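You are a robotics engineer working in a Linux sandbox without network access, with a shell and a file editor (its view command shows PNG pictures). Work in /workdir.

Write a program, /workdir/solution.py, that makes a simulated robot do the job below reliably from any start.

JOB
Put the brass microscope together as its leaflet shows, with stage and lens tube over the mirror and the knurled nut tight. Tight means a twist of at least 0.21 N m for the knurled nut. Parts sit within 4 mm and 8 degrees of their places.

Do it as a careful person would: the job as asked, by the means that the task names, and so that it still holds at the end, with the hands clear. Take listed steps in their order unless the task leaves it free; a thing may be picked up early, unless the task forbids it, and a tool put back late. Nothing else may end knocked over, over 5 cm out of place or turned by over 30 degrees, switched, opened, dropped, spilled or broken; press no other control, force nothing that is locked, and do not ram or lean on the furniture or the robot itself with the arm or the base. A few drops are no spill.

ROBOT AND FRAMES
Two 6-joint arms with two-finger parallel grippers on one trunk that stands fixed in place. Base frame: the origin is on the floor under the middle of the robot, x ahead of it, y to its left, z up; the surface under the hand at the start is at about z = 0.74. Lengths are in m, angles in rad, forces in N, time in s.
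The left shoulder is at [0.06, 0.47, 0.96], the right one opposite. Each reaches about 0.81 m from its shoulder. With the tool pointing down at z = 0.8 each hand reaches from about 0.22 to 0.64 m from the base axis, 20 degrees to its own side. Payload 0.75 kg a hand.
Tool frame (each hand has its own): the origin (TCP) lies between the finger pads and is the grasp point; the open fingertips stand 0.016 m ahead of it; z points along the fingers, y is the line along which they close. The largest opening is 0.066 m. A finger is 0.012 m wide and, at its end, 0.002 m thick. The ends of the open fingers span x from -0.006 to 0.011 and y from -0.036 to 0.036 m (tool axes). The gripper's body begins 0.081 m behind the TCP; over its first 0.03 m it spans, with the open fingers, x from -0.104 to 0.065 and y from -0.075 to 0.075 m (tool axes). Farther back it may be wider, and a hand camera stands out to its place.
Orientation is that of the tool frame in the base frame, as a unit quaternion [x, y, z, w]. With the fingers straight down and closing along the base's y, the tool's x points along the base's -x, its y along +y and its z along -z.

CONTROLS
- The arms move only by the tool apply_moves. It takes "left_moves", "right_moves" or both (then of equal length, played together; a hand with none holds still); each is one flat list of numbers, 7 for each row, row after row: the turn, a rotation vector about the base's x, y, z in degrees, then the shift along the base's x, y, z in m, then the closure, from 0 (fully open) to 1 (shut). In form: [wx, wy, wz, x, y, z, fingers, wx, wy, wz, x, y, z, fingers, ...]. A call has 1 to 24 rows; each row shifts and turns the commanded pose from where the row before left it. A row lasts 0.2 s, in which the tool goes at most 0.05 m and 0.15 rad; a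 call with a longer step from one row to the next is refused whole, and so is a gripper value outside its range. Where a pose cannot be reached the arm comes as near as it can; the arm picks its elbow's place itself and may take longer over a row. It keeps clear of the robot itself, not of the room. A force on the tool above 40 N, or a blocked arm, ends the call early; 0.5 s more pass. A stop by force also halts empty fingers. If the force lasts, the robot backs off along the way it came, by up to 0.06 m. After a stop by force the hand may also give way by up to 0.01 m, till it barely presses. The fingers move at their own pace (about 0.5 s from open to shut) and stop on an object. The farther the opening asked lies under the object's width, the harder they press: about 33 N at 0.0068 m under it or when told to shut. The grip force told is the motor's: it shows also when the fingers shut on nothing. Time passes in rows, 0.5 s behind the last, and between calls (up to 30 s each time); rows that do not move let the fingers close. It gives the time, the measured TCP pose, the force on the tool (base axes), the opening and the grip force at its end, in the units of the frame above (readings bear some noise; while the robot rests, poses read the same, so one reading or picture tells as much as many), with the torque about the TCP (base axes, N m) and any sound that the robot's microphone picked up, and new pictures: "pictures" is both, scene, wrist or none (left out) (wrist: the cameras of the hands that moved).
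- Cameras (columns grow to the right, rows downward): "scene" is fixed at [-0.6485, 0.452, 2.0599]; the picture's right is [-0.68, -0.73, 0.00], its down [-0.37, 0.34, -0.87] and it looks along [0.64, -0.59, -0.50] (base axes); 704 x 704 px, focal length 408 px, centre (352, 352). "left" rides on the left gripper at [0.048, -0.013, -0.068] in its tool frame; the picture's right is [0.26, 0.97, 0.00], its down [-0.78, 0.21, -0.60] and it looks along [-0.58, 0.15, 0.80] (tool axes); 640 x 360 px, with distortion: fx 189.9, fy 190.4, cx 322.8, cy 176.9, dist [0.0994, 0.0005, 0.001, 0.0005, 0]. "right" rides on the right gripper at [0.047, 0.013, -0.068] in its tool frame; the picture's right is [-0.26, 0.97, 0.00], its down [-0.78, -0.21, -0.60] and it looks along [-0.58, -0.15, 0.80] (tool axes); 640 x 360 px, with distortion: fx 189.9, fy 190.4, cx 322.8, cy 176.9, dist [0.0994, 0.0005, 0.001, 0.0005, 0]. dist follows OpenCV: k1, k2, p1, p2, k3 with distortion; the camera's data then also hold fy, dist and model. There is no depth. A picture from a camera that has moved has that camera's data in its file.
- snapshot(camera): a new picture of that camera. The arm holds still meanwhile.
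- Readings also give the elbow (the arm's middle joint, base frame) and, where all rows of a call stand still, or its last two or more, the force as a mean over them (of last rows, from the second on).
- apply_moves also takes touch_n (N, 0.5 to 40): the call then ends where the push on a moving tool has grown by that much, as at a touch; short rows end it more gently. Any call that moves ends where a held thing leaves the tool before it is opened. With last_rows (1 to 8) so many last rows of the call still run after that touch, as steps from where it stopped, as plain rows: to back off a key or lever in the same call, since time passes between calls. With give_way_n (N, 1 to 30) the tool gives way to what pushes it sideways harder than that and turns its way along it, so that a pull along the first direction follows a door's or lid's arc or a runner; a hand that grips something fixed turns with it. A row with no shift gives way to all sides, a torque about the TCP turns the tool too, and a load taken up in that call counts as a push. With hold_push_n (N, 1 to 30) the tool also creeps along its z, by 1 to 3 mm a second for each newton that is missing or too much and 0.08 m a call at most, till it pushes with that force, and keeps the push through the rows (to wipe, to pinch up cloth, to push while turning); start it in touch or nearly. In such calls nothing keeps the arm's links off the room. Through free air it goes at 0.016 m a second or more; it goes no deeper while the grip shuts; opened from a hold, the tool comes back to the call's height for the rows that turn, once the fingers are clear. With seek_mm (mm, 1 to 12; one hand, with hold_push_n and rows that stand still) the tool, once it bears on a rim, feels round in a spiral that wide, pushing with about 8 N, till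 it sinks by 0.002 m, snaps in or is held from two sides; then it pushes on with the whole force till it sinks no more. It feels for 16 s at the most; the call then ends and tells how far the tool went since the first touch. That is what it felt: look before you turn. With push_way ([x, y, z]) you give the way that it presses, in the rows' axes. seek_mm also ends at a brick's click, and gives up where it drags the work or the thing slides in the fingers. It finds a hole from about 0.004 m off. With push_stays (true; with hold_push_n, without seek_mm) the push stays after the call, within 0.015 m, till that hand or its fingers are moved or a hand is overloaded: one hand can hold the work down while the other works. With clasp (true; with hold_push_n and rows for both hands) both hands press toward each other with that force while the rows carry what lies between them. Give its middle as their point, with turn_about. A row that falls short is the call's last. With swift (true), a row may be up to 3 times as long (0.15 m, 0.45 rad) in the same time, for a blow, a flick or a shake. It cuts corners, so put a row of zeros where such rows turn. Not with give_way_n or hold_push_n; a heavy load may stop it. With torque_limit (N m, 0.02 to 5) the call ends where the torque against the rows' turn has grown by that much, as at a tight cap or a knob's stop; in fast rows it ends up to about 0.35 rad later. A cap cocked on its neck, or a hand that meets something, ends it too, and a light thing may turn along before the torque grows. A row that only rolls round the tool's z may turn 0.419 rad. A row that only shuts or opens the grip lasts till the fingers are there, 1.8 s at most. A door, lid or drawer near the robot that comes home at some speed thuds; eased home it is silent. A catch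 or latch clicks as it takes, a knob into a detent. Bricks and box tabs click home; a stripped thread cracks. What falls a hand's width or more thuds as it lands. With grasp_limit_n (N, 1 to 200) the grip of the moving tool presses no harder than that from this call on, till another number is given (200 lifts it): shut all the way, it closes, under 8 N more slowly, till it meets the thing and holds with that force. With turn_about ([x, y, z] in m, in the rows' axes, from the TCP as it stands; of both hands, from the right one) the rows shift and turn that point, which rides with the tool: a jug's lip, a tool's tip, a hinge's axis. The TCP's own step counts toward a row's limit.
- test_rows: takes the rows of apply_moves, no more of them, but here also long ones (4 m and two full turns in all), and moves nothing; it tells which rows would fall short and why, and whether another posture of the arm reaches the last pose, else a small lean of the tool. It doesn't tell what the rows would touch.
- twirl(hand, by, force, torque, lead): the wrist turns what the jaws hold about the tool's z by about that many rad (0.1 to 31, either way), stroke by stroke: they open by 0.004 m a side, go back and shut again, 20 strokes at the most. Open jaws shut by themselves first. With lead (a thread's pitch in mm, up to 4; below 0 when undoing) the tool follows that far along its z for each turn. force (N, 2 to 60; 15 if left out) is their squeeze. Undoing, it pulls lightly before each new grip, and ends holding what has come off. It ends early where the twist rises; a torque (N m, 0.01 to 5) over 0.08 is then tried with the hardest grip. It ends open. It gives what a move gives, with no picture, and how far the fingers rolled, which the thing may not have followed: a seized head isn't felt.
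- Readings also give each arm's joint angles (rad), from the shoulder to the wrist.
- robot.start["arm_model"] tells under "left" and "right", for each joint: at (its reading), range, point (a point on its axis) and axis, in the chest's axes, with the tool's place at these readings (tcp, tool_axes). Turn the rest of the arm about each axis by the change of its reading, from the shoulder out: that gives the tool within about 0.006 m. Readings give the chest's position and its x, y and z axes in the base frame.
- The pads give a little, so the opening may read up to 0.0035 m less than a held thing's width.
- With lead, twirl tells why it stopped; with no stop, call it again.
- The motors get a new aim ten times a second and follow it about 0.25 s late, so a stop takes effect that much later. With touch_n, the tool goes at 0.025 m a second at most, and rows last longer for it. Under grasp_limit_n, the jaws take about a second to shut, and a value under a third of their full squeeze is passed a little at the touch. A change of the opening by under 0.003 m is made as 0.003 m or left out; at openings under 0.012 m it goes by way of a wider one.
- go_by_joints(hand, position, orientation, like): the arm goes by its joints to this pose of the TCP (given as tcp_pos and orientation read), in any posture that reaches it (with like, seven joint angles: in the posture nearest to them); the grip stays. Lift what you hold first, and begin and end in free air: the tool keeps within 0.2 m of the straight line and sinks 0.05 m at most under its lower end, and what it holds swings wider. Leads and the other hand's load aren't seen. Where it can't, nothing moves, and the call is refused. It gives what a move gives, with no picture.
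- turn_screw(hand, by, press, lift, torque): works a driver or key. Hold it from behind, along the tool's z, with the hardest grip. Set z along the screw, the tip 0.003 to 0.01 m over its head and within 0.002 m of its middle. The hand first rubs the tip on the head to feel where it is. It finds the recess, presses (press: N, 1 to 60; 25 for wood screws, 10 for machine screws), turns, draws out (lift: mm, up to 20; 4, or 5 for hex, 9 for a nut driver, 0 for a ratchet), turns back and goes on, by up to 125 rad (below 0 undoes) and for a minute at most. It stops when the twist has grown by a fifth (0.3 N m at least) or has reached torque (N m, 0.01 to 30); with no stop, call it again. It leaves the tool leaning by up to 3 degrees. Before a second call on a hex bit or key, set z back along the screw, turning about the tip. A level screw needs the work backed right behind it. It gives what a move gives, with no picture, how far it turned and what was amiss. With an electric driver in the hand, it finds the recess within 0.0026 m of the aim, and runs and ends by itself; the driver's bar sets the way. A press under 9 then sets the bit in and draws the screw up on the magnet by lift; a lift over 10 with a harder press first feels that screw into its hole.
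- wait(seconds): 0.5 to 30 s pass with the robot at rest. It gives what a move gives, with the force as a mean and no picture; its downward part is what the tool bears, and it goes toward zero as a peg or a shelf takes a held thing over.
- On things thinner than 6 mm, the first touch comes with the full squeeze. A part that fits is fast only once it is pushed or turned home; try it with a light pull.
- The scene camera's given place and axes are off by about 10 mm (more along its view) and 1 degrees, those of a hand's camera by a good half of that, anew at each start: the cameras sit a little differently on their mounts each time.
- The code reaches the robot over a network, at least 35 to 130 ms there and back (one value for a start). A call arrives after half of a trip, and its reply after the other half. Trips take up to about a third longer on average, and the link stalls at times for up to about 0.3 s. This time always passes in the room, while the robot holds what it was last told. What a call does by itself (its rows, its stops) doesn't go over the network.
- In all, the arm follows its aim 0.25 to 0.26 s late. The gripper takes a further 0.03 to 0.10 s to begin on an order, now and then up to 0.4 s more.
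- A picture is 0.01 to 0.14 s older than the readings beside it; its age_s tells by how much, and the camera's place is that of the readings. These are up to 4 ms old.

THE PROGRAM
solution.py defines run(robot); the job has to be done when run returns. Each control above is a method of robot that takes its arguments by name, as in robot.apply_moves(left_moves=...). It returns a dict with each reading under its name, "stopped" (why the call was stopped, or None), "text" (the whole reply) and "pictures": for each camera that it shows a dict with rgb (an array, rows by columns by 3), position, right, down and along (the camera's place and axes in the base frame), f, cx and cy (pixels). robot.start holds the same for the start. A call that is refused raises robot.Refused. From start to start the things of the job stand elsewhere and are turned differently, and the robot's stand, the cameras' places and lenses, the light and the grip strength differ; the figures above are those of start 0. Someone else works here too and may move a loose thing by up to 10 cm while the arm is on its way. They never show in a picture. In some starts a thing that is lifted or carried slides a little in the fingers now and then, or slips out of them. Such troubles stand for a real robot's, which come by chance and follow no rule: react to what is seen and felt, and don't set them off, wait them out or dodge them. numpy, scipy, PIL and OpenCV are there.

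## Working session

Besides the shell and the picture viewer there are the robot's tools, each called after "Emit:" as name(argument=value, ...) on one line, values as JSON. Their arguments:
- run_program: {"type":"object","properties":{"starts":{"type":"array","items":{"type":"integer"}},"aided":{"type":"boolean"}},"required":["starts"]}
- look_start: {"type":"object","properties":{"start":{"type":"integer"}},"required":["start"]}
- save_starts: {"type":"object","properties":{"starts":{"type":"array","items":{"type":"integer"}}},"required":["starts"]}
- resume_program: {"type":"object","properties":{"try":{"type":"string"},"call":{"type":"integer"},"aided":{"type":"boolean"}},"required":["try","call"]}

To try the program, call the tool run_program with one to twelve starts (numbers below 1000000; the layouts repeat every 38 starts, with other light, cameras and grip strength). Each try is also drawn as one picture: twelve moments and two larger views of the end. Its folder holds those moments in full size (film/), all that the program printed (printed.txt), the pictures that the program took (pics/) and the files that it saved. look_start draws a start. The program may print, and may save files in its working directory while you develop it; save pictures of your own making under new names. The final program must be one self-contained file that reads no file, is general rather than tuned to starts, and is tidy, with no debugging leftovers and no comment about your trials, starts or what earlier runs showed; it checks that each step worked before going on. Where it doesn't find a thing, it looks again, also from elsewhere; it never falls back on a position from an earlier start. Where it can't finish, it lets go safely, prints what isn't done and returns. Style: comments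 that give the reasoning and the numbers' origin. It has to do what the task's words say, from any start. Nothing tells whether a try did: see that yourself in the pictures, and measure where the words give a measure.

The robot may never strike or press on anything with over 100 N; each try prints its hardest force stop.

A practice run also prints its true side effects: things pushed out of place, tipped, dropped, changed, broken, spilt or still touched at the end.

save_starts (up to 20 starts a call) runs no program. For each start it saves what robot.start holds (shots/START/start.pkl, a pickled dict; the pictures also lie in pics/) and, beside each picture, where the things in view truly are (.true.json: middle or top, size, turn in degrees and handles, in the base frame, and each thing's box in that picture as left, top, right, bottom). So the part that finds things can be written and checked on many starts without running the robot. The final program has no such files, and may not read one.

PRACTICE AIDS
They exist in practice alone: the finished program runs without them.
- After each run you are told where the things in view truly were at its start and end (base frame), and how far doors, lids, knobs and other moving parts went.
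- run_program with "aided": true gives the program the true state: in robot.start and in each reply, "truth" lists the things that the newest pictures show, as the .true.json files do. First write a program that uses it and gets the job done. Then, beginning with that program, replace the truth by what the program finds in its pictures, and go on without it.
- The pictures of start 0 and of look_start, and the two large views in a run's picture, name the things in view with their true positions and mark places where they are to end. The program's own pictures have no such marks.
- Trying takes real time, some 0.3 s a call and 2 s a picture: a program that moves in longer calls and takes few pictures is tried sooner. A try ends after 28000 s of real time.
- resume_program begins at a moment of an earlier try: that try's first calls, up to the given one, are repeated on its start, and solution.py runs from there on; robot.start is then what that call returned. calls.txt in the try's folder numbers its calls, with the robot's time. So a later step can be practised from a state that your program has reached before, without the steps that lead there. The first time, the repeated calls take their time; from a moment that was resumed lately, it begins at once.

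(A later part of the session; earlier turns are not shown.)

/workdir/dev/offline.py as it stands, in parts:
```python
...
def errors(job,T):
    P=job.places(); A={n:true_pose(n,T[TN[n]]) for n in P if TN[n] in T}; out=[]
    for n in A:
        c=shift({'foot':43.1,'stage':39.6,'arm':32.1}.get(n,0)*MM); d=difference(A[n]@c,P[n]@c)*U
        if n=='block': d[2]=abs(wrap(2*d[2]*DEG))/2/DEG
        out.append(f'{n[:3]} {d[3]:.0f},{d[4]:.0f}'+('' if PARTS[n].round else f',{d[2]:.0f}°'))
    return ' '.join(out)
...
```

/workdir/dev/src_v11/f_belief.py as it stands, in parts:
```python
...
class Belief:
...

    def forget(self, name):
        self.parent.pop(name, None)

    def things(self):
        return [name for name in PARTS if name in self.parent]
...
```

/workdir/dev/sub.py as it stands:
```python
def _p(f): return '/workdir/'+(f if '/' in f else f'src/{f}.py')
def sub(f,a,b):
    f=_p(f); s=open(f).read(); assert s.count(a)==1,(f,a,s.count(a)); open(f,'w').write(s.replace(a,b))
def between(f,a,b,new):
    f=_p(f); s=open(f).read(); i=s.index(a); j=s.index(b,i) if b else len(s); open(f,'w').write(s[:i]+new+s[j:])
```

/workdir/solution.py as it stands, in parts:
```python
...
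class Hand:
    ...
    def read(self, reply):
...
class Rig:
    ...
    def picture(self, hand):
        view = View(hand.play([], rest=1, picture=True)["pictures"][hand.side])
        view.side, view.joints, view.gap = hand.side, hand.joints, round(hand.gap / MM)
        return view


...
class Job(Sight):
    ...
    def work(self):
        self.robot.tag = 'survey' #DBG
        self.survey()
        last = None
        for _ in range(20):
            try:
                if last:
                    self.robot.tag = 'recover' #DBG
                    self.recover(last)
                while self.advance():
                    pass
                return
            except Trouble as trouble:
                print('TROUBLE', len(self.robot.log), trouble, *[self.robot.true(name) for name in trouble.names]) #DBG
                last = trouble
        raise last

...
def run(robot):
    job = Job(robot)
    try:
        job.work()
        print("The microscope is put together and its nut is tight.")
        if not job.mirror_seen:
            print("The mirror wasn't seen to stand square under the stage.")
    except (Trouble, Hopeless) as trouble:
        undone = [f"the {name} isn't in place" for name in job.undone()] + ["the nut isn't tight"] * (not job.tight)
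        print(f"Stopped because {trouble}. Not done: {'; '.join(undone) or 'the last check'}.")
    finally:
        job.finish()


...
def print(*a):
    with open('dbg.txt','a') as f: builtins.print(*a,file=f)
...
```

```bash
cd /workdir; cat src/a_math.py src/b_solid.py src/e_arm.py
```

```text
import collections
import contextlib
import functools
import itertools

import cv2
import numpy as np
from scipy import ndimage
from scipy.spatial import ConvexHull
from scipy.spatial.transform import Rotation

MM = 1e-3
DEG = np.pi / 180
UP = np.array([0.0, 0.0, 1.0])


# ------------------------------------------------------------------ poses
# A pose is a 4 x 4 matrix. A small change of a pose is six numbers in the
# pose's own frame: a rotation vector, then a shift.

def rot(x=0.0, y=0.0, z=0.0):
    return cv2.Rodrigues(np.array([x, y, z], float))[0]


def rotvec(matrix):
    return Rotation.from_matrix(matrix[..., :3, :3]).as_rotvec()


def pose(turn=None, at=(0, 0, 0)):
    out = np.eye(4)
    if turn is not None:
        out[:3, :3] = turn
    out[:3, 3] = at
    return out


def shift(x=0.0, y=0.0, z=0.0):
    return pose(at=(x, y, z))


def inv(p):
    return pose(p[:3, :3].T, -p[:3, :3].T @ p[:3, 3])


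def apply(p, points):
    return np.asarray(points) @ p[:3, :3].T + p[:3, 3]


def changed(p, change):
    return p @ pose(rot(*change[:3]), change[3:])


def change_from(a, b):
    step = inv(a) @ b
    return np.r_[rotvec(step), step[:3, 3]]


def difference(a, b):
    """The turn and the shift that take pose a to pose b, along the room's axes."""
    return np.concatenate([rotvec(b[..., :3, :3] @ a[..., :3, :3].swapaxes(-1, -2)), (b - a)[..., :3, 3]], -1)


def moved(p, by):
    return pose(rot(*by[:3]) @ p[:3, :3], p[:3, 3] + by[3:])


def raised(p, height):
    return shift(z=height) @ p


def straight(start, goal, stride=15 * MM, turn=6 * DEG):
    """Poses on the straight way from one pose to another, both included."""
    whole = difference(start, goal)
    count = 2 + int(max(norm(whole[3:]) / stride, norm(whole[:3]) / turn))
    return np.array([moved(start, whole * part) for part in np.linspace(0, 1, count)])


def carry_change(p):
    """The matrix that takes a change in frame a to frame b, for p = a as seen from b."""
    turn = p[:3, :3]
    return np.block([[turn, np.zeros((3, 3))], [np.cross(p[:3, 3], turn.T).T, turn]])


def spread(turn, move):
    """Covariance of a pose from standard deviations, each one number or three."""
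    return np.diag(np.r_[np.broadcast_to(turn, 3), np.broadcast_to(move, 3)] ** 2)


def heading(p):
    return np.arctan2(p[1, 0], p[0, 0])


def wrap(angle):
    return (angle + np.pi) % (2 * np.pi) - np.pi


def norm(v):
    return np.linalg.norm(v, axis=-1)


# ------------------------------------------------------------------ solids
WOOD, BRASS, BLACK, STEEL, RED, SHADE, ANY = range(7)


class Hull:
    """A convex shape: its planes, and its edges with the normals of the two faces at each."""

    def __init__(self, points):
        self.points = np.asarray(points, float)
        hull = ConvexHull(self.points)
        self.planes = hull.equations[np.unique(hull.equations.round(6), axis=0, return_index=True)[1]]
        face, side = np.nonzero(hull.neighbors > np.arange(len(hull.neighbors))[:, None])
        normals = np.stack([hull.equations[face, :3], hull.equations[hull.neighbors[face, side], :3]], 1)
        bend = (normals[:, 0] * normals[:, 1]).sum(1)
        real = bend < 1 - 1e-7
        self.ends = np.c_[hull.simplices[face, (side + 1) % 3], hull.simplices[face, (side + 2) % 3]][real]
        self.normals = normals[real]
        self.sharp = bend[real] < np.cos(35 * DEG)
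        self.triangles = self.points[hull.simplices]

    def contains(self, points):
        return (points @ self.planes[:, :3].T + self.planes[:, 3]).max(-1) < 1e-6

    def skin(self, spacing):
        """Points all over the surface."""
        points = []
        for a, b, c in self.triangles:
            n = int(max(norm(a - b), norm(b - c), norm(c - a)) / spacing) + 1
            i, j = np.nonzero(np.add.outer(np.arange(n + 1), np.arange(n + 1)) <= n)
            points.append(a + np.outer(i / n, b - a) + np.outer(j / n, c - a))
        return np.vstack(points)

    def span(self, origin, rays, margin=0.0):
        """Where each ray enters and leaves the shape, and the normals there."""
        slope = rays @ self.planes[:, :3].T
        slope[np.abs(slope) < 1e-9] = 1e-9
        t = (margin - self.planes[:, :3] @ origin - self.planes[:, 3]) / slope
        enter, leave = np.where(slope < 0, t, -np.inf), np.where(slope > 0, t, np.inf)
        return enter.max(1), leave.min(1), self.planes[enter.argmax(1), :3], self.planes[leave.argmin(1), :3]


class Solid:
    """A convex piece of one material, with a convex hole if it has one. Points are in mm."""

    def __init__(self, stuff, points, hole=None):
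        self.stuff = stuff
        self.hull = Hull(np.asarray(points) * MM)
        self.hole = None if hole is None else Hull(np.asarray(hole) * MM)
        self.middle = (self.hull.points.min(0) + self.hull.points.max(0)) / 2
        self.radius = norm(self.hull.points - self.middle).max()

    def contains(self, points):
        return self.hull.contains(points) & ~(self.hole.contains(points) if self.hole else np.False_)

    def skin(self, spacing):
        points = self.hull.skin(spacing)
        return points[~self.hole.contains(points)] if self.hole else points

    def cast(self, origin, rays):
        """For the unit rays that hit: their numbers, the distance, the normal and the material."""
        towards = self.middle - origin
        near = np.nonzero(towards @ towards - (rays @ towards) ** 2 < self.radius ** 2)[0]
        enter, leave, normal, _ = self.hull.span(origin, rays[near])
        stuff = np.full(len(near), self.stuff)
        if self.hole is not None:
            first, last, _, wall = self.hole.span(origin, rays[near], 1e-5)
            inside = (first < enter) & (last > enter)
            enter = np.where(inside, last, enter)
            normal[inside], stuff[inside] = -wall[inside], SHADE
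        hit = (enter < leave) & (enter > 0)
        return near[hit], enter[hit], normal[hit], stuff[hit]


class Body:
    """Solids that move as one, for keeping clear of things. Holes count as filled."""

    def __init__(self, solids):
        self.planes = np.vstack([solid.hull.planes for solid in solids])
        self.firsts = np.cumsum([0] + [len(solid.hull.planes) for solid in solids[:-1]])
        self.corners = np.vstack([solid.hull.points for solid in solids])
        self.middle = (self.corners.min(0) + self.corners.max(0)) / 2
        self.radius = norm(self.corners - self.middle).max()

    def distance(self, points, place=np.eye(4)):
        """At least how far each point lies outside, with the body at this place."""
        planes = self.planes @ inv(place)
        return np.maximum.reduceat(planes[:, :3] @ points.T + planes[:, 3:], self.firsts).min(0)


def box(x, y, z):
    return np.array([(a, b, c) for a in x for b in y for c in z], float)


def slab(x, y, height, top, bottom, corner):
    """A box on the table with rounded edges; the last three numbers are their radii."""
    steps = np.linspace(0, np.pi / 2, 4)
    points = []
    for radius, level, way in ((top, height - top, 1), (bottom, bottom, -1)):
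        for rise in steps:
            bend = corner * np.cos(rise) + 0.01
            for angle in steps:
                dx, dy = radius * (1 - np.cos(rise)) + bend * (1 - np.array([np.cos(angle), np.sin(angle)]))
                points.append(box((x[0] + dx, x[1] - dx), (y[0] + dy, y[1] - dy), [level + way * radius * np.sin(rise)]))
    return np.vstack(points)


def lathe(*profile, x=0.0):
    """A round shape about an upright axis at x, from (diameter, height) pairs."""
    angle = np.arange(24) * np.pi / 12
    # 0.503: a polygon of 24 sides with the circle's mean radius.
    return np.vstack([np.c_[x + 0.503 * d * np.cos(angle), 0.503 * d * np.sin(angle), np.full(24, z)]
                      for d, z in profile])


def drum(diameter, low, high, x=0.0):
    return lathe((diameter, low), (diameter, high), x=x)


def square(side, low, high):
    return box((-side / 2, side / 2), (-side / 2, side / 2), (low, high))


def cast(things, rays):
    """What the camera's rays meet first among things, a list of (solids, pose in the camera)."""
    depth = np.full(len(rays), np.inf)
    normal = np.zeros((len(rays), 3))
    stuff = np.full(len(rays), WOOD)
    owner = np.full(len(rays), -1)
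    for number, (solids, place) in enumerate(things):
        origin, local = inv(place)[:3, 3], rays @ place[:3, :3]
        for solid in solids:
            which, far, facing, material = solid.cast(origin, local)
            first = far < depth[which]
            which = which[first]
            depth[which], stuff[which], owner[which] = far[first], material[first], number
            normal[which] = facing[first] @ place[:3, :3].T
    return depth, normal, stuff, owner


# ------------------------------------------------------------------ the robot
SIDES = ("left", "right")
FULL_GAP = 66 * MM
FINGERTIP = np.array([2.0, 0, 15.5]) * MM  # the middle between the fingers' ends, in the tool frame
PAD_MIDDLE = 2.5 * MM  # along the tool's x
FIELD = np.array([1.35, 0.85])  # half of a hand camera's picture, per unit of depth


def mount(side):
    """The hand camera in the tool frame, as it is meant to sit."""
    s = 1 if side == "left" else -1
    axes = [[0.2564 * s, -0.7757, -0.5766], [0.9666, 0.206 * s, 0.1527 * s], [0, -0.5965, 0.8026]]
    return pose(Rotation.from_matrix(axes).as_matrix(), (0.0475, -0.0127 * s, -0.068))


@functools.lru_cache
def fingers(gap_mm):
    """Both fingers' blades, then their roots, in the tool frame; measured in the hand's pictures."""
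    blade = np.vstack([box((-1.9, 8.2), (0, 1.8), [15.2]), box((-16.9, 17.5), (3, 17), [-28])])
    root = np.vstack([box((-17.4, 18), (2.5, 18), [-26]), box([40], (4, 26), [-50]), box((-24, 40), (4, 26), [-72])])
    return [Solid(BLACK, (piece + (0, gap_mm / 2, 0)) * (1, side, 1)) for piece in (blade, root) for side in (1, -1)]


@functools.lru_cache
def jaws(gap_mm):
    return Body(fingers(gap_mm))


# The fingers' rail, the camera, the bracket at the back and the wrist in the tool frame, measured in
# the other hand's pictures; then the forearm as seen from the wrist.
PALM = Body([Solid(BLACK, box((-29, 29), (-76, 76), (-114, -78))),
             Solid(BLACK, box((27, 67), (-30, 30), (-102, -66))),
             Solid(BLACK, np.vstack([box((-106, -27), (-38, 38), [-101]), box((-128, -27), (-38, 38), (-160, -130))])),
             Solid(BLACK, box((-45, 45), (-45, 45), (-240, -111)))])
FOREARM = Body([Solid(BLACK, box((-300, 0), (-45, 45), (-45, 45)))])


def about(axis, angle):
    """Turns about x, y or z (0, 1, 2) by each of these angles."""
    i, j = (axis + 1) % 3, (axis + 2) % 3
    out = np.zeros(np.shape(angle) + (4, 4)) + np.eye(4)
    out[..., i, i] = out[..., j, j] = np.cos(angle)
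    out[..., j, i], out[..., i, j] = np.sin(angle), -np.sin(angle)
    return out


class Arm:
    """The six joints that move, with the lengths and ranges of the robot's arm_model."""
    AXES = (2, 1, 1, 0, 1, 0)
    UPPER, FOREARM, HAND = np.array([0.06, 0, 0.3]), 0.3, 0.19975
    LINKS = (np.eye(4), pose(rot(y=-np.pi / 2), UPPER), shift(FOREARM), np.eye(4), np.eye(4),
             pose(rot(y=np.pi / 2), (HAND, 0, 0)))
    STOPS = np.array([[-3.04, -1.8, 0.33, -3.04, -1.8, -3.04], [3.04, 1.21, 3.09, 3.04, 2.19, 3.04]])
    # For planning: clear of the stops, of a stretched elbow and of a straight wrist.
    LOW = np.array([-2.9, -1.7, 0.55, -2.9, 0.3, -2.95])
    HIGH = np.array([2.9, 1.19, 2.9, 2.9, 2.1, 2.95])
    PLATFORM = (0.14, 0.80)  # x and z of its upper front edge, from where test_rows reports the robot's body

    def __init__(self, side):
        s = -1 if side == "left" else 1
        self.signs = np.array([s, 1, 1, s, 1, s])
        self.shoulder = np.array([0.06, -0.47 * s, 0.96])

    def frames(self, joints):
        """Each joint's frame, and last the tool's."""
        frames = [pose(at=self.shoulder)]
        for number, (axis, link) in enumerate(zip(self.AXES, self.LINKS)):
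            frames.append(frames[-1] @ about(axis, self.signs[number] * joints[..., number]) @ link)
        return frames

    def tool(self, joints):
        return self.frames(joints)[-1]

    def slopes(self, joints):
        """The change of the tool's pose for each joint's turn."""
        *frames, tool = self.frames(joints)
        return np.array([carry_change(inv(tool) @ frame)[:, axis] for frame, axis in zip(frames, self.AXES)]).T * self.signs

    def joints(self, tool):
        """The joints for one tool pose or many; a pose out of reach gives a stretched elbow."""
        wrist = tool[..., :3, 3] - self.HAND * tool[..., :3, 2] - self.shoulder
        upper, crank = norm(self.UPPER), np.arctan2(self.UPPER[0], self.UPPER[2])
        bend = np.arccos(np.clip((norm(wrist) ** 2 - upper ** 2 - self.FOREARM ** 2) / (2 * upper * self.FOREARM), -1, 1))
        swing = np.arctan2(wrist[..., 1], wrist[..., 0])
        lift = (np.arctan2(norm(wrist[..., :2]), wrist[..., 2]) - crank
                - np.arctan2(self.FOREARM * np.sin(bend), upper + self.FOREARM * np.cos(bend)))
        rest = about(1, np.pi / 2 - lift - bend - crank) @ about(2, -swing) @ tool @ about(1, -np.pi / 2)
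        return self.signs * np.stack([swing, lift, bend + crank, np.arctan2(rest[..., 1, 0], -rest[..., 2, 0]),
                                      np.arccos(np.clip(rest[..., 0, 0], -1, 1)),
                                      np.arctan2(rest[..., 0, 1], rest[..., 0, 2])], -1)

    def within_reach(self, tools):
        return self.tool(np.clip(self.joints(tools), *self.STOPS))

    def lifted(self, joints, heights):
        """The joints with the tool raised by each height, and drawn in where it would get out of reach."""
        tools = np.array([raised(self.tool(joints), height) for height in heights])
        wrists = tools[:, :3, 3] - self.HAND * tools[:, :3, 2] - self.shoulder
        reach = np.sqrt(max(0.57, norm(wrists[0])) ** 2 - wrists[:, 2:] ** 2)
        tools[:, :2, 3] -= wrists[:, :2] * np.maximum(0, 1 - reach / norm(wrists[:, :2])[:, None])
        return np.clip(self.joints(tools), np.minimum(self.LOW, joints), np.maximum(self.HIGH, joints))

    def room(self, joints):
        """The least angle left to any joint; below zero the pose is out of reach."""
        return np.minimum(joints - self.LOW, self.HIGH - joints).min(-1)

    def off_platform(self, joints):
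        """The robot keeps its hands 4 cm from its own platform; the distance to that, less the command's usual lead."""
        corners = apply(self.tool(joints), np.vstack([PALM.corners, jaws(round(FULL_GAP / MM)).corners]))
        return norm(np.maximum(0, corners[:, ::2] - self.PLATFORM)).min() - 0.05


ARMS = {side: Arm(side) for side in SIDES}
```

```bash
cd /workdir; cat src/c_view.py src/i_find.py
```

```text
# ------------------------------------------------------------------ pictures
# How each material looks beside the table's wood, measured in pictures of the kit. All are logarithms:
# the brightness and its spread; the yellowness, its change with the brightness, and its spread; the
# redness and its spread.
LOOKS = np.float32([
    (-0.15, 0.35, 0.06, -0.28, 0.11, 0.005, 0.018),   # WOOD
    (-0.59, 0.45, 0.94, -0.40, 0.27, -0.106, 0.055),  # BRASS
    (-1.13, 0.38, -0.22, -0.31, 0.14, 0.044, 0.030),  # BLACK
    (-0.43, 0.55, -0.03, -0.35, 0.30, 0.018, 0.030),  # STEEL
    (-0.71, 0.32, 0.33, -0.59, 0.16, 0.242, 0.065),   # RED
    (-1.65, 0.55, 0.75, 0.60, 0.50, 0.050, 0.110),    # SHADE: the inside of a hole
    (-0.50, 1.00, -0.10, 0.00, 0.60, 0.020, 0.100),   # ANY
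])


class View:
    """One picture of a hand camera, with its lens model."""

    def __init__(self, picture):
        self.rgb = picture["rgb"]
        self.focal = np.array([picture["f"], picture.get("fy", picture["f"])])
        self.centre = np.array([picture["cx"], picture["cy"]]) - 0.2
        self.dist = np.asarray(picture.get("dist", np.zeros(5)), float)
        self.size = np.array(self.rgb.shape[1::-1])
        self.hidden = np.zeros(self.rgb.shape[:2], np.uint8)
        self.wood = np.float32(self.wood_colour())
        red, green, blue = cv2.split(self.rgb / self.wood)
        self.shades = cv2.merge([(red + green + blue) / 3, red - blue])
        self.likeness = self.likeness_of(*(cv2.GaussianBlur(each, (0, 0), 0.7) + 0.08 for each in (red, green, blue)))

    def wood_colour(self):
        """The table is the commonest light orange colour in the picture."""
        rgb = self.rgb[::4, ::4].reshape(-1, 3).astype(np.float32) + 1
        warmth = np.log(rgb[:, 0] / rgb[:, 2])
        wood = (warmth > 0.3) & (warmth < 0.95) & (rgb[:, 1] > 70) & (rgb[:, 1] > 0.68 * rgb[:, 0])
        return np.median(rgb[wood], 0) if wood.sum() > 200 else np.array([190.0, 150.0, 105.0])

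    @staticmethod
    def likeness_of(red, green, blue):
        """For each material, how much likelier each pixel's colour is for it than for the average one."""
        bright, yellow = np.log((red + green + blue) / 3), np.log(red / blue)
        redness = np.log(red / green) - 0.35 * yellow
        level, level_sd, tint, slope, tint_sd, hue, hue_sd = LOOKS.T[..., None, None]
        odd = (((bright - level) / level_sd) ** 2 + ((yellow - tint - slope * (bright - level)) / tint_sd) ** 2
               + ((redness - hue) / hue_sd) ** 2)
        chance = (1 + odd / 8) ** -5 / (level_sd * tint_sd * hue_sd)  # with long tails, for glints and shadows
        return chance / chance.mean(0)

    def project(self, points):
        k1, k2, p1, p2, k3 = self.dist
        x, y = (points[..., i] / np.maximum(points[..., 2], 1e-3) for i in (0, 1))
        r2 = np.minimum(x * x + y * y, 9.0)
        grow = 1 + r2 * (k1 + r2 * (k2 + r2 * k3))
        bent = np.stack([x * grow + 2 * p1 * x * y + p2 * (r2 + 2 * x * x),
                         y * grow + 2 * p2 * x * y + p1 * (r2 + 2 * y * y)], -1)
        return bent * self.focal + self.centre

    def rays(self, pixels):
        flat = (np.asarray(pixels, float) - self.centre) / self.focal
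        guess = np.c_[flat / np.sqrt(1 + self.dist[0] * (flat ** 2).sum(1, keepdims=True)), np.ones(len(flat))]
        for _ in range(5):
            slope = 1 + 2.5 * self.dist[0] * (guess[:, :2] ** 2).sum(1, keepdims=True)
            guess[:, :2] += (pixels - self.project(guess)) / self.focal / slope
        return guess / norm(guess)[:, None]

    def inside(self, pixels, margin=2):
        return ((pixels > margin) & (pixels < self.size - 1 - margin)).all(-1)

    def spots(self, pixels):
        """The nearest pixels' rows and columns."""
        spot = np.clip(np.rint(pixels), 0, self.size - 1).astype(int)
        return spot[..., 1], spot[..., 0]

    def free(self, pixels):
        """Whether these pixels lie in the picture and clear of the fingers."""
        return self.inside(pixels) & (self.hidden[self.spots(pixels)] == 0)

    def sample(self, pixels):
        pixels = np.ascontiguousarray(pixels, np.float32)
        return cv2.remap(self.shades, pixels, None, cv2.INTER_CUBIC, borderMode=cv2.BORDER_REPLICATE)

    def cover(self, solids, place):
        """The mask of the pixels that these solids cover."""
        mask = np.zeros_like(self.hidden)
        for solid in solids:
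            ends = apply(place, solid.hull.points)[solid.hull.ends]
            along = np.linspace(0, 1, 6)[:, None, None]
            points = (ends[:, 0] * along + ends[:, 1] * (1 - along)).reshape(-1, 3)
            points = points[points[:, 2] > 2 * MM]
            if len(points) > 2:
                # Straight lines bend in the picture, so take the outline before the lens.
                ring = cv2.convexHull(np.float32(points[:, :2] / points[:, 2:]))[:, 0]
                ring = np.linspace(ring, np.roll(ring, -1, 0), 16, axis=1).reshape(-1, 2)
                outline = self.project(np.c_[np.clip(ring, -20, 20), np.ones(len(ring))])
                cv2.fillPoly(mask, [np.rint(outline).astype(np.int32)], 1)
        return mask


class Outline:
    """Points on those edges of a model that should show in a view, about `spacing` pixels apart."""

    def __init__(self, view, solids, place, others=(), on_table=None, spacing=2.0):
        eye = inv(place)[:3, 3]
        starts, ends = [], []
        for solid in solids:
            for is_hole, hull in enumerate((solid.hull, solid.hole)):
                if hull is not None:
                    a, b = hull.points[hull.ends[:, 0]], hull.points[hull.ends[:, 1]]
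                    front = np.einsum("ijk,ik->ij", hull.normals, eye - a) > 0
                    shows = hull.sharp if is_hole else (front[:, 0] != front[:, 1]) | (front.all(1) & hull.sharp)
                    starts.append(a[shows])
                    ends.append(b[shows])
        starts, ends = np.vstack(starts), np.vstack(ends)
        # Fine steps along every edge first, then thinned to an even spacing in the picture.
        count = np.ceil(norm(ends - starts) / (0.6 * MM)).astype(int)
        edge = np.repeat(np.arange(len(count)), count)
        part = (np.arange(len(edge)) - (np.cumsum(count) - count)[edge] + 0.5) / count[edge]
        step = (ends - starts)[edge] / count[edge, None]
        points = starts[edge] + (ends - starts)[edge] * part[:, None]
        seen = apply(place, points)
        pixels = view.project(seen)
        tangent = view.project(apply(place, points + step)) - pixels
        shown = (seen[:, 2] > 10 * MM) & view.inside(pixels) & (norm(tangent) > 1e-3)
        keep = np.nonzero(np.diff(np.cumsum(norm(tangent) * shown) // spacing, prepend=0) > 0)[0]
        self.whole = len(keep)
        keep = keep[view.free(pixels[keep])]
        pixels, tangent = pixels[keep], tangent[keep] / norm(tangent[keep])[:, None]
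        across = np.c_[-tangent[:, 1], tangent[:, 0]]
        # One ray at the edge tells whether it is in sight, two to each side what meets there.
        rays = view.rays(np.vstack([pixels + side * across for side in (0, -1, 1, -2.3, 2.3)]))
        depth, normal, stuff, owner = (a.reshape(5, len(keep), *a.shape[1:])
                                       for a in cast([(solids, place), *others], rays))
        stuff[(owner < 0) & ~on_table(rays).reshape(5, -1)] = ANY
        far = norm(seen[keep])
        clear = (depth[0] > far - 0.7 * MM) & ~((owner[1:3] > 0) & (depth[1:3] < far - 2 * MM)).any(0)
        with np.errstate(invalid="ignore"):
            jump = np.abs(depth[1] - depth[2]) > 4 * MM + 0.03 * far
        crease = ((normal[1] * normal[2]).sum(1) < 0.8) | jump
        differs, thin = stuff[1] != stuff[2], stuff[1:3] != stuff[3:]
        good = clear & (differs | crease) & (owner[1:3] == 0).any(0)
        self.points, self.pixels, self.across = points[keep][good], pixels[good], across[good]
        # A thin strip blurs into what lies beside it, and an edge within one material often doesn't show at all.
        self.stuff = np.where(thin, ANY, stuff[1:3])[:, good]
        self.weight = np.where(differs & ~thin.any(0), 1.0, 0.4)[good]

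    def __len__(self):
        return len(self.points)

    def slopes(self, view, place):
        """How far each point moves across its edge (pixels) for a change of the pose."""
        moves = np.concatenate([np.cross(np.eye(3)[:, None], self.points), np.tile(np.eye(3)[:, None], (1, len(self), 1))])
        moved = view.project(apply(place, self.points + 1e-5 * moves)) - self.pixels
        return (moved * self.across).sum(-1).T / 1e-5

    def find_edges(self, view, reach, most=5):
        """The best edges in the picture across each point: their offsets, and 0..1 for how well they match."""
        offsets = np.arange(-reach - 3, reach + 3.1, 0.5)
        line = self.pixels[:, None] + offsets[:, None] * self.across[:, None]
        along = self.across[:, None, ::-1] * (1, -1)
        shades = sum(view.sample(line + side * along) for side in (-0.8, 0, 0.8)) / 3
        slope = ndimage.gaussian_filter1d(shades, 1.2, axis=1, order=1) * 2
        strength = np.hypot(slope[..., 0], 1.5 * slope[..., 1])
        faint = 0.02 + 0.045 * shades[..., 0]  # about what grain and the wood's figure give
        before, after = np.roll(strength, 1, 1), np.roll(strength, -1, 1)
        peak = (strength > before) & (strength >= after) & (np.abs(offsets) <= reach) & view.free(line)
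        match = peak * strength ** 2 / (strength ** 2 + faint ** 2)
        for stuff, samples in zip(self.stuff, (4, -4)):
            # Two pixels to each side the colour should be that of the material there.
            likeness = np.roll(view.likeness[(stuff[:, None], *view.spots(line))], samples, 1)
            match = match * np.where(stuff[:, None] == ANY, 1, np.minimum(1, 2.5 * likeness + 0.15))
        exact = offsets + 0.25 * (after - before) / np.maximum(2 * strength - before - after, 1e-9)
        best = np.argsort(-match, 1)[:, :most]
        match = np.take_along_axis(match, best, 1)
        return np.where(match > 0, np.take_along_axis(exact, best, 1), 0), match


class Fit:
    """A model's pose in a camera from the edges in the picture, searched round a guess.

    `information` is what the picture alone tells about the pose, `score` the
    share of the outline that lies on matching edges."""
    STRAY = 0.06  # the weight of "this edge isn't there"

    def __init__(self, view, solids, guess, covariance, others, on_table, rounds=3):
        self.place, self.score, self.count, self.whole = guess, 0.0, 0, 0
        self.information = np.zeros((6, 6))
        prior = np.linalg.inv(covariance)
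        for number in range(rounds):
            outline = Outline(view, solids, self.place, others, on_table)
            if len(outline) < 12:
                self.score = 0.0
                return
            slopes = outline.slopes(view, self.place)
            doubt = np.sqrt(np.einsum("ij,jk,ik->i", slopes, covariance, slopes))
            reach = int(np.clip(2.5 * np.percentile(doubt, 80) + 2, 4, 30 if number == 0 else 8 // number))
            self.offsets, self.match = outline.find_edges(view, reach)
            self.slopes = slopes
            self.outline = outline #DBG
            # The model's own error, in pixels; it counts when the thing is near.
            self.blur = 0.2 * MM * norm(slopes[:, 3:])[:, None]
            # Errors of the model repeat along an edge: at most about 60 points count as independent.
            self.share = outline.weight / max(2.0, outline.weight.sum() / 60)
            pull = change_from(self.place, guess)
            starts = self.search(covariance, reach) if number == 0 else [np.zeros(6)]
            widths = (2.0, 1.4, 1.0, 0.7) if number == 0 else (1.0, 0.7, 0.5, 0.5)
            step = max((self.climb(start, widths, prior, pull) for start in starts), key=lambda c: c[0])[1]
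            self.place = changed(self.place, step)
        self.miss = self.offsets - (slopes @ step)[:, None]
        belief = self.belief(self.miss, 0.5).sum(1)
        self.information = (slopes.T * (belief * self.share / (0.5 ** 2 + self.blur[:, 0] ** 2))) @ slopes
        self.hits = (np.minimum(2 * self.match, 1) * np.exp(-0.5 * self.miss ** 2 / (0.9 ** 2 + 3 * self.blur ** 2))).max(1)
        self.score = np.average(self.hits, weights=outline.weight ** 2)
        self.count, self.whole = len(outline), outline.whole
        self.step = change_from(guess, self.place)
        self.pull = (self.information + prior) @ self.step
        self.surprise = self.step @ prior @ self.step

    def near(self, miss, width):
        return self.match * np.exp(-0.5 * miss ** 2 / (width ** 2 + self.blur ** 2))

    def belief(self, miss, width):
        near = self.near(miss, width)
        return near / (near.sum(1, keepdims=True) + self.STRAY)

    def search(self, covariance, reach):
        """Try many poses from the guess's spread, and return a few good ones that differ."""
        grid = np.arange(-reach - 1, reach + 1.1, 0.5)
        width = max(1.2, reach / 10)
        near = (self.match[..., None] * np.exp(-0.5 * ((self.offsets[..., None] - grid) / width) ** 2)).sum(1)
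        gain = np.log1p(near / self.STRAY) * self.share[:, None]
        gain[:, [0, -1]] = 0
        draws = np.random.default_rng(0).normal(size=(2000, 6)) * 1.2
        steps = draws @ np.linalg.cholesky(covariance).T
        moves = steps @ self.slopes.T
        cells = np.clip(np.rint((moves - grid[0]) * 2), 0, len(grid) - 1).astype(int)
        value = gain[np.arange(len(gain)), cells].sum(1) - 0.5 * (draws ** 2).sum(1)
        starts = [np.zeros(6)]
        for _ in range(4):
            best = value.argmax()
            starts.append(steps[best])
            value[np.abs(moves - moves[best]).mean(1) < width] = -np.inf
        return starts

    def climb(self, step, widths, prior, pull):
        for width in np.repeat(widths, 2):
            belief = self.belief(self.offsets - (self.slopes @ step)[:, None], width)
            weighted = self.slopes.T * self.share / (width ** 2 + self.blur[:, 0] ** 2)
            step = np.linalg.solve((weighted * belief.sum(1)) @ self.slopes + prior,
                                   weighted @ (belief * self.offsets).sum(1) + prior @ pull)
        miss = self.offsets - (self.slopes @ step)[:, None]
        near = self.near(miss, widths[-1]).sum(1)
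        return self.share @ np.log1p(near / self.STRAY) - 0.5 * (step - pull) @ prior @ (step - pull), step


# ------------------------------------------------------------------ several views together
GRID = CORNER + CELL * np.stack(np.indices(CELLS), -1)


def pixels_of(view, points):
    """Where points of the room lie in a view, and whether it shows them."""
    seen = apply(inv(view.camera).astype(np.float32), points.astype(np.float32))
    pixels = view.project(seen)
    return view.spots(pixels), view.free(pixels) & (seen[..., 2] > 20 * MM)


def hide(view, places):
    """Leave the fingers and the things at these places out of a view."""
    view.hidden = view.fingers.copy()
    for name, place in places.items():
        view.hidden |= cv2.dilate(view.cover(PARTS[name].solids, inv(view.camera) @ place), np.ones((7, 7), np.uint8))


class Colours:
    """For each material and each little cube above the table, the share of the views that show its colour there.

    Inside a thing all views agree on its colour; beside it most see past it. Known things are left out."""
    UNSEEN = 0.3

    def __init__(self, views, known, middle, reach, height):
        self.corner = np.r_[middle[:2] - reach, TABLE - CELL / 2]
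        self.shape = np.rint(np.array([2 * reach, 2 * reach, height]) / CELL).astype(int) + 1
        cubes = self.corner + CELL * np.stack(np.indices(self.shape), -1)
        total, count = np.full((len(LOOKS), *self.shape), self.UNSEEN / 3, np.float32), 1 / 3
        for view in views:
            hide(view, {name: place for name, place in known.items() if name != "block"})
            (rows, columns), shown = pixels_of(view, cubes)
            total += view.likeness[:, rows, columns] * shown / len(LOOKS)
            count = count + shown
        self.share = total / count
        self.share[:, [0, -1]] = self.share[:, :, [0, -1]] = self.share[..., [0, -1]] = self.UNSEEN

    def at(self, stuff, places, points):
        cubes = (points @ places[:, :3, :3].swapaxes(1, 2) + places[:, None, :3, 3] - self.corner) / CELL
        return self.share[(stuff, *np.moveaxis(np.clip(cubes + 0.5, 0, self.shape - 1).astype(int), -1, 0))]

    def suits(self, part, places, step=1):
        if len(places) > 2000:
            return np.concatenate([self.suits(part, half, step) for half in np.array_split(places, 2)])
        # Things lie on the table's wood or on the red block.
        grounds = np.array([stuff for stuff in (WOOD, RED) if stuff != part.colour])[:, None, None]
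        inside, around = part.inside[::step], part.around[::step]
        within = self.at(part.stuff[::step], places, inside) - self.at(grounds, places, inside).sum(0)
        past = self.at(grounds, places, around).sum(0) - self.at(np.array([part.colour, ANY])[:, None, None], places, around).sum(0)
        # The views come from above, so they see past a thing only at its sides.
        beside = 1e-6 + (np.abs(places[:, 2, :3] @ part.outward[::step].T) < 3.5 * MM)
        return within.mean(1) + 0.6 * np.average(past, 1, beside)

    def on_table(self, part, rest, open_cells):
        """For each heading, the best few places on the open cells for a part that rests this way."""
        own = part.inside[part.stuff == part.colour]
        mark = own[norm(own - own.mean(0)).argmin()]
        level = min(round((apply(rest, mark)[2] - self.corner[2]) / CELL), self.shape[2] - 1)
        # The mirror's own colour shows only in its thin yoke, round its middle.
        shows = ndimage.maximum_filter(self.share[part.colour], 7 if part is PARTS["mirror"] else 1)[..., level] > 0.4
        spots = self.corner[:2] + CELL * np.argwhere(shows)
        spots = spots[open_cells[cells_of(spots)]]
        turns = TURNS[:1] if part.round and abs(rest[2, 2]) > 0.99 else TURNS
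        for turn in turns:
            places = np.tile(turn @ rest, (len(spots), 1, 1))
            places[:, :2, 3] += spots - apply(turn @ rest, mark)[:2]
            yield from places[np.argsort(-self.suits(part, places, 5))[:7200 // len(turns)]]

    def likeliest(self, part, places, count):
        """The places that suit the part best and that differ from each other."""
        places = np.array(places).reshape(-1, 4, 4)
        values, chosen = self.suits(part, places), []
        ends = places @ np.array([(0, 0, 0, 1), (0, 0, 0.03, 1), (0 if part.round else 0.03, 0, 0, 1)]).T
        while len(chosen) < count and values.max(initial=0) > 0:
            chosen.append(places[values.argmax()])
            apart = np.linalg.norm(ends - ends[values.argmax()], axis=1)
            # One false find mustn't use up all the tries.
            values *= (apart.max(1) > 13 * MM) * np.where(apart.min(1) < 40 * MM, 0.9, 1)
        return chosen


def disc(radius):
    return cv2.getStructuringElement(cv2.MORPH_ELLIPSE, (2 * round(radius / CELL) + 1,) * 2)


def seen_from_above(views, places):
    """For each cell of the table, what most views show there: how like wood it is, how bright and
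    how yellow, and the step in colour to its neighbours. Cells that few views show are masked."""
    maps = []
    for view in views:
        hide(view, places)
        spots, shown = pixels_of(view, np.dstack([GRID, np.full(CELLS, TABLE)]))
        colour = np.log(cv2.GaussianBlur(view.rgb.astype(np.float32), (0, 0), 1)[spots] / view.wood + 0.08)
        colour[~shown] = np.nan
        bright, yellow = colour.mean(-1), colour[..., 0] - colour[..., 2]
        step = norm(np.dstack([*np.gradient(bright), *np.gradient(2 * yellow)]))
        maps.append([np.where(shown, view.likeness[WOOD][spots] / len(LOOKS), np.nan), bright, yellow, step])
    maps = np.ma.masked_invalid(maps)
    return np.ma.masked_where(maps.count(0) < 3, np.ma.median(maps, 0))


def opened(mask, radius):
    return cv2.morphologyEx(np.uint8(mask), cv2.MORPH_OPEN, disc(radius)) > 0


def hull_of(cells):
    return cv2.fillPoly(np.zeros(CELLS, np.uint8), [cv2.convexHull(np.int32(cells[:, ::-1]))], 1)


def map_table(views, places):
    """The cells that are bare table or lie under a part, and points on everything else that stands there.

    The floor has nearly the table's colour, but the table's edge shows at the same place in every view."""
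    wood, bright, yellow, step = seen_from_above(views, places)
    to_parts = distance_map(np.vstack([apply(place, PARTS[name].points) for name, place in places.items()]))
    under = to_parts < 18 * MM  # shadows and reflections lie round each part
    smooth = ndimage.median_filter(step.filled(1), 3) < 2.2 * np.ma.median(step[wood > 0.7])

    def reached(least):
        patches = ndimage.label(opened(under | smooth & (wood.filled(0) > least), 12 * MM))[0]
        return np.isin(patches, patches[under]) & (patches > 0)

    ground = reached(0.2)
    ground |= ndimage.binary_fill_holes(ground) & ((wood.filled(1) > 0.15) | (to_parts < 35 * MM))
    # Glare can hide a piece of the edge, so pale wood counts only within the outline of what is surely table.
    table = ground & (hull_of(np.argwhere(reached(0.8))) > 0)
    # What isn't wood, and lies within the table's outline or beyond it as seen from the robot, stands on it.
    cells, other = np.argwhere(table & ~under), ~ground & (wood.filled(1) < 0.5)
    taken = cv2.erode(hull_of(np.vstack([cells, cells + (CELLS[0], 0)])), disc(16 * MM)) & other
    taken = opened(taken & (to_parts > 35 * MM) | opened(taken, 16 * MM), 4 * MM)
    paper = opened(other & (bright.filled(-1) > -0.35) & (yellow.filled(0) < -0.15), 8 * MM)
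    sheets = ndimage.label(cv2.morphologyEx(np.uint8(paper), cv2.MORPH_CLOSE, disc(32 * MM)) & ~ground)[0]
    paper = np.isin(sheets, sheets[taken]) & (sheets > 0)
    cells = np.argwhere(((taken | paper) & (ndimage.distance_transform_edt(~ground) * CELL < 0.12))[::2, ::2]) * 2
    heights = np.arange(1, 34) * 2 * CELL  # up to the leaflet's top
    columns = np.concatenate(np.broadcast_arrays(*GRID[tuple(cells.T)].T[..., None, None], TABLE + heights[:, None]), -1)
    # A thing reaches up to where views see wood through it. Leaflets lean back, by 15 degrees or more.
    clear = 0
    for view in views:
        spots, shown = pixels_of(view, columns)
        clear = clear + shown * (ndimage.minimum_filter(view.likeness[WOOD], 5)[spots] > 0.5 * len(LOOKS))
    rows = np.arange(CELLS[0])[:, None]
    behind = (rows - np.maximum.accumulate(rows * ground))[tuple(cells.T)][:, None] * CELL
    filled = np.where(paper[tuple(cells.T)][:, None], heights < behind / np.tan(15 * DEG), np.cumsum(clear >= 2, 1) < 2)
    return table, columns[filled]
```

```bash
cd /workdir; export OMP_NUM_THREADS=1 OPENBLAS_NUM_THREADS=1; python3 - <<'EOF'
exec(open('dev/sub.py').read())
sub('k_job',"""                last = trouble
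        raise last""","""                print(f"A step failed: {trouble}.")
                last = trouble
        raise last""")
sub('k_job',"""print("The microscope is put together and its nut is tight.")""","""print(f"The microscope is put together; its nut held against {max(job.twists[-3:]):.2f} N m.")""")
EOF
cat > dev/header.py <<'EOF'
"""Puts the brass microscope together in its leaflet's order, and tightens the knurled nut.

The motors' readings are off by more than the holes' play, so the hand cameras guide everything.
Models of the parts are fitted to the edges in each picture, and one Kalman filter keeps the
parts' places together with each arm's errors. A planner chooses hand and grip for the part that
is due; where it has to, it first slides the foot within easy reach, clears a part out of the way
or hands one over by way of the table. Each part is let down with a light push and felt into its
hole, and the nut is turned stroke by stroke till the twist is well above what the job asks for.

Each step is checked by the grip's opening, the hand's travel or a picture. Where one fails, the
hands get clear, whatever is in doubt is looked for again, and the work goes on from what is found.
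"""
EOF
cat > dev/final.sh <<'EOF'
cd /workdir; cat dev/header.py src/[a-z]_*.py | grep -v '#DBG' > solution.py; python3 -m py_compile solution.py && rm -rf __pycache__ && wc -l solution.py
grep -nE '\bU\b|robot\.(tag|log|true)|truth|open\(|pickle|DBG' solution.py
python3 - <<'PY'
import ast,re,builtins,collections
src=open('/workdir/solution.py').read(); tree=ast.parse(src)
words=collections.Counter(re.findall(r'[A-Za-z_]\w*',re.sub(r'#.*','',re.sub(r'""".*?"""','',src,flags=re.S))))
defs={n.name for n in ast.walk(tree) if isinstance(n,(ast.FunctionDef,ast.ClassDef))}
stores={n.id for n in ast.walk(tree) if isinstance(n,ast.Name) and isinstance(n.ctx,ast.Store)}|{n.attr for n in ast.walk(tree) if isinstance(n,ast.Attribute) and isinstance(n.ctx,ast.Store)}
imports={(a.asname or a.name) for n in ast.walk(tree) if isinstance(n,(ast.Import,ast.ImportFrom)) for a in n.names}
args={a.arg for n in ast.walk(tree) if isinstance(n,ast.arguments) for a in n.args+n.kwonlyargs+[x for x in (n.vararg,n.kwarg) if x]}|{n.name for n in ast.walk(tree) if isinstance(n,ast.ExceptHandler) and n.name}
print('used once:',sorted(w for w in defs|stores|imports|args if words[w]==1 and not w.startswith('__')))
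print('undefined:',sorted({n.id for n in ast.walk(tree) if isinstance(n,ast.Name)}-defs-stores-imports-args-set(dir(builtins))))
aload={n.attr for n in ast.walk(tree) if isinstance(n,ast.Attribute) and isinstance(n.ctx,ast.Load)}
print('attributes never read:',sorted({n.attr for n in ast.walk(tree) if isinstance(n,ast.Attribute) and isinstance(n.ctx,ast.Store)}-aload))
for f in ast.walk(tree):
    if isinstance(f,ast.FunctionDef):
        st={n.id for n in ast.walk(f) if isinstance(n,ast.Name) and isinstance(n.ctx,ast.Store)}|{a.arg for a in f.args.args}
        ld={n.id for n in ast.walk(f) if isinstance(n,ast.Name) and isinstance(n.ctx,ast.Load)}
        if st-ld-{'_','self'}: print('unused in',f.name,st-ld-{'_','self'})
print('longest lines',sorted(map(len,src.splitlines()))[-5:], sum(len(l)>130 for l in src.splitlines()))
PY
EOF
sh dev/final.sh; grep -n "print(" solution.py
```

```text
2547 solution.py
used once: ['UP', 'forget', 'itertools', 'run', 'wrap']
undefined: []
attributes never read: []
longest lines [138, 139, 139, 141, 145] 14
2507:                print(f"A step failed: {trouble}.")
2533:                    print(f"While taking the hands away, {trouble}.")
2540:        print(f"The microscope is put together; its nut held against {max(job.twists[-3:]):.2f} N m.")
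2542:            print("The mirror wasn't seen to stand square under the stage.")
2545:        print(f"Stopped because {trouble}. Not done: {'; '.join(undone) or 'the last check'}.")
```

```bash
cd /workdir; export OMP_NUM_THREADS=1 OPENBLAS_NUM_THREADS=1; python3 - <<'EOF'
exec(open('dev/sub.py').read())
sub('a_math',"import itertools\n","")
sub('a_math',"UP = np.array([0.0, 0.0, 1.0])\n","")
sub('a_math',"""def wrap(angle):
    return (angle + np.pi) % (2 * np.pi) - np.pi


""","")
sub('f_belief',"""    def forget(self, name):
        self.parent.pop(name, None)

""","")
EOF
cat dev/env2.py | head -20; cat >> dev/env2.py <<'EOF'

def wrap(angle): return (angle + np.pi) % (2 * np.pi) - np.pi
EOF
sh dev/final.sh; awk 'length>130{print FILENAME": "FNR": "length}' src/*.py; python3 -c "print([l+38*(100+i*7) for i,l in enumerate((27,36,7,8,11,15,17,18,19,20,21,28))])"
```

```text
import glob,pickle,json,sys,time,copy
for _f in sorted(glob.glob('/workdir/src/[a-z]_*.py'))+['/workdir/dev/rec.py']: exec(compile(open(_f).read(),_f,'exec'))
print=builtins.print
def load(run): return pickle.load(open(glob.glob(f'/workdir/runs/{run}*/log.pkl')[0],'rb'))
def shot(s): return pickle.load(open(f'/workdir/shots/{s}/start.pkl','rb'))
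def tile(ims,cols,out):
    h=max(i.shape[0] for i in ims); w=max(i.shape[1] for i in ims); rows=(len(ims)+cols-1)//cols
    M=np.zeros((rows*h,cols*w,3),np.uint8)
    for k,i in enumerate(ims): M[k//cols*h:k//cols*h+i.shape[0],k%cols*w:k%cols*w+i.shape[1]]=i
    cv2.imwrite(out,M)
def measured(r,h):
    t=ARMS[h].tool(np.delete(r[h+'_joint angles'],2)); t[:3,3]=r[h+'_tcp_pos']; return t
def commands(L,h):
    """yields (i, entry, list of commanded joint rows, measured joints)"""
    C=measured(L[0][2],h)
    for i,e in enumerate(L):
        if h+'_tcp_pos' not in e[2]: continue
        rows=[]
        for row in np.reshape(e[1].get(h+'_moves',[]),(-1,7)):
            C=pose(rot(*row[:3]*DEG)@C[:3,:3],C[:3,3]+row[3:6]); rows.append(ARMS[h].joints(C))
2538 solution.py
used once: ['run']
undefined: []
attributes never read: []
longest lines [138, 139, 139, 141, 145] 14
src/d_parts.py: 104: 138
src/h_plan.py: 55: 132
src/h_plan.py: 221: 139
src/h_plan.py: 392: 135
src/i_find.py: 51: 132
src/j_sight.py: 295: 137
src/j_sight.py: 302: 131
src/j_sight.py: 303: 145
src/j_sight.py: 316: 136
src/j_sight.py: 329: 185
src/j_sight.py: 374: 135
src/j_sight.py: 377: 139
src/k_job.py: 81: 137
src/k_job.py: 85: 162
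src/k_job.py: 158: 141
src/k_job.py: 212: 187
src/k_job.py: 237: 268
src/k_job.py: 273: 133
src/k_job.py: 278: 237
src/k_job.py: 332: 173
src/k_job.py: 374: 197
src/k_job.py: 379: 226
[3827, 4102, 4339, 4606, 4875, 5145, 5413, 5680, 5947, 6214, 6481, 6754]
```

```bash
cd /workdir; awk 'length>126 && !/#DBG/{print FILENAME":"FNR": "$0}' src/*.py
```

```text
src/d_parts.py:57:             if hull.contains(centre + up * (plane @ np.r_[centre, 1])) and not any(alike) and not (ends_alike and up[2] < -0.5):
src/d_parts.py:104:     ], [Hold((0, 0, 20), 11, 24.8), Hold((0, 0, 17), 3, 34.3, (), risk=2, spare=12)], seat=(0, 0, 81.7), travel=(66.8, 49.5), round=True),
src/h_plan.py:55:                     low = apply(rest @ tool, FINGERTIP)[2] - 5 * MM * abs(across) - (hold.opening / 2 + 2 * MM) * abs(level) - TABLE
src/h_plan.py:221:                         least = margin if other in self.loose else min(least, margin) - 3.5 * MM * (in_hole and other in ("foot", "block"))
src/h_plan.py:282:             alike = abs(np.arccos(rest[2, 2]) - tilt) < 5 * DEG and (part.round or rest[2, :3] @ self.places[name][2, :3] > 0.98)
src/h_plan.py:326:             now, onward = (min((Move(name, hand, grip, stop, scene.stop(hand, name, grip, places[spot], HOVER), spots[spot][1])
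src/h_plan.py:353:         moves = [self.relay(name, list(self.takes(name)), keep_clear, after.at_turn_of(name)) for name in sorted(move.blockers)]
src/h_plan.py:358:         """The move itself, or first the one that fetches one of these parts, if that would hardly be within reach after it."""
src/h_plan.py:362:                 early = self.unblocked(self.relay(name, list(self.takes(name)), move.sweep, after.at_turn_of(name)), move.sweep)
src/h_plan.py:392:                         end = Stop(costs[number] + IN_THE_WAY * len(blockers), goal, sum([stop.sweep for stop in stops], []), blockers)
src/i_find.py:51:         past = self.at(grounds, places, around).sum(0) - self.at(np.array([part.colour, ANY])[:, None, None], places, around).sum(0)
src/j_sight.py:295:             found = [place @ shift(x) @ turn for place in found[:count // 3] for x in np.arange(-4, 5) * 16 * MM for turn in TURNS[::12]]
src/j_sight.py:302:             found += list(seat @ TURNS) if name == "mirror" else [raised(seat, z) for z in np.arange(-7 * MM, part.travel, 7 * MM)]
src/j_sight.py:303:             found += colours.likeliest(part, [place for rest in part.rests[1:] for place in colours.on_table(part, rest, open_cells)], 2 * count)
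src/j_sight.py:307:                 found += colours.likeliest(part, [place for rest in rests for place in colours.on_table(part, rest, top)], count)
src/j_sight.py:316:             inside = PARTS[other].stuff_at(local) >= 0 if points[:, 2].min() > TABLE + 6 * MM else PARTS[other].body.distance(local) < 0
src/j_sight.py:374:             hands = sorted((hand for hand in self.hands.values() if not hand.holds), key=lambda hand: norm(hand.arm.shoulder - middle))
src/j_sight.py:377:             for hand, target in ((hand, middle + part * (self.MIDDLE - (0.1, 0, 0) - middle)) for part in (0, 0.3, 0.6) for hand in hands):
src/k_job.py:81:             belief.know(None, "foot", belief.place("foot") @ shift(z=TABLE - belief.place("foot")[2, 3]), ANY_TURN, (np.inf, np.inf, MM))
src/k_job.py:158:             aim = np.array([reach * np.cos(2.4 * stalls), reach * np.sin(2.4 * stalls), 0 if part.round else 2 * DEG * np.sin(1.3 * stalls)])
src/k_job.py:273:             for tool in self.viewpoints(hand, apply(foot, PARTS["mirror"].seat[:3, 3]), 3, np.sort(side), (0.15, 0.2), (0.14, 0.18)):
```

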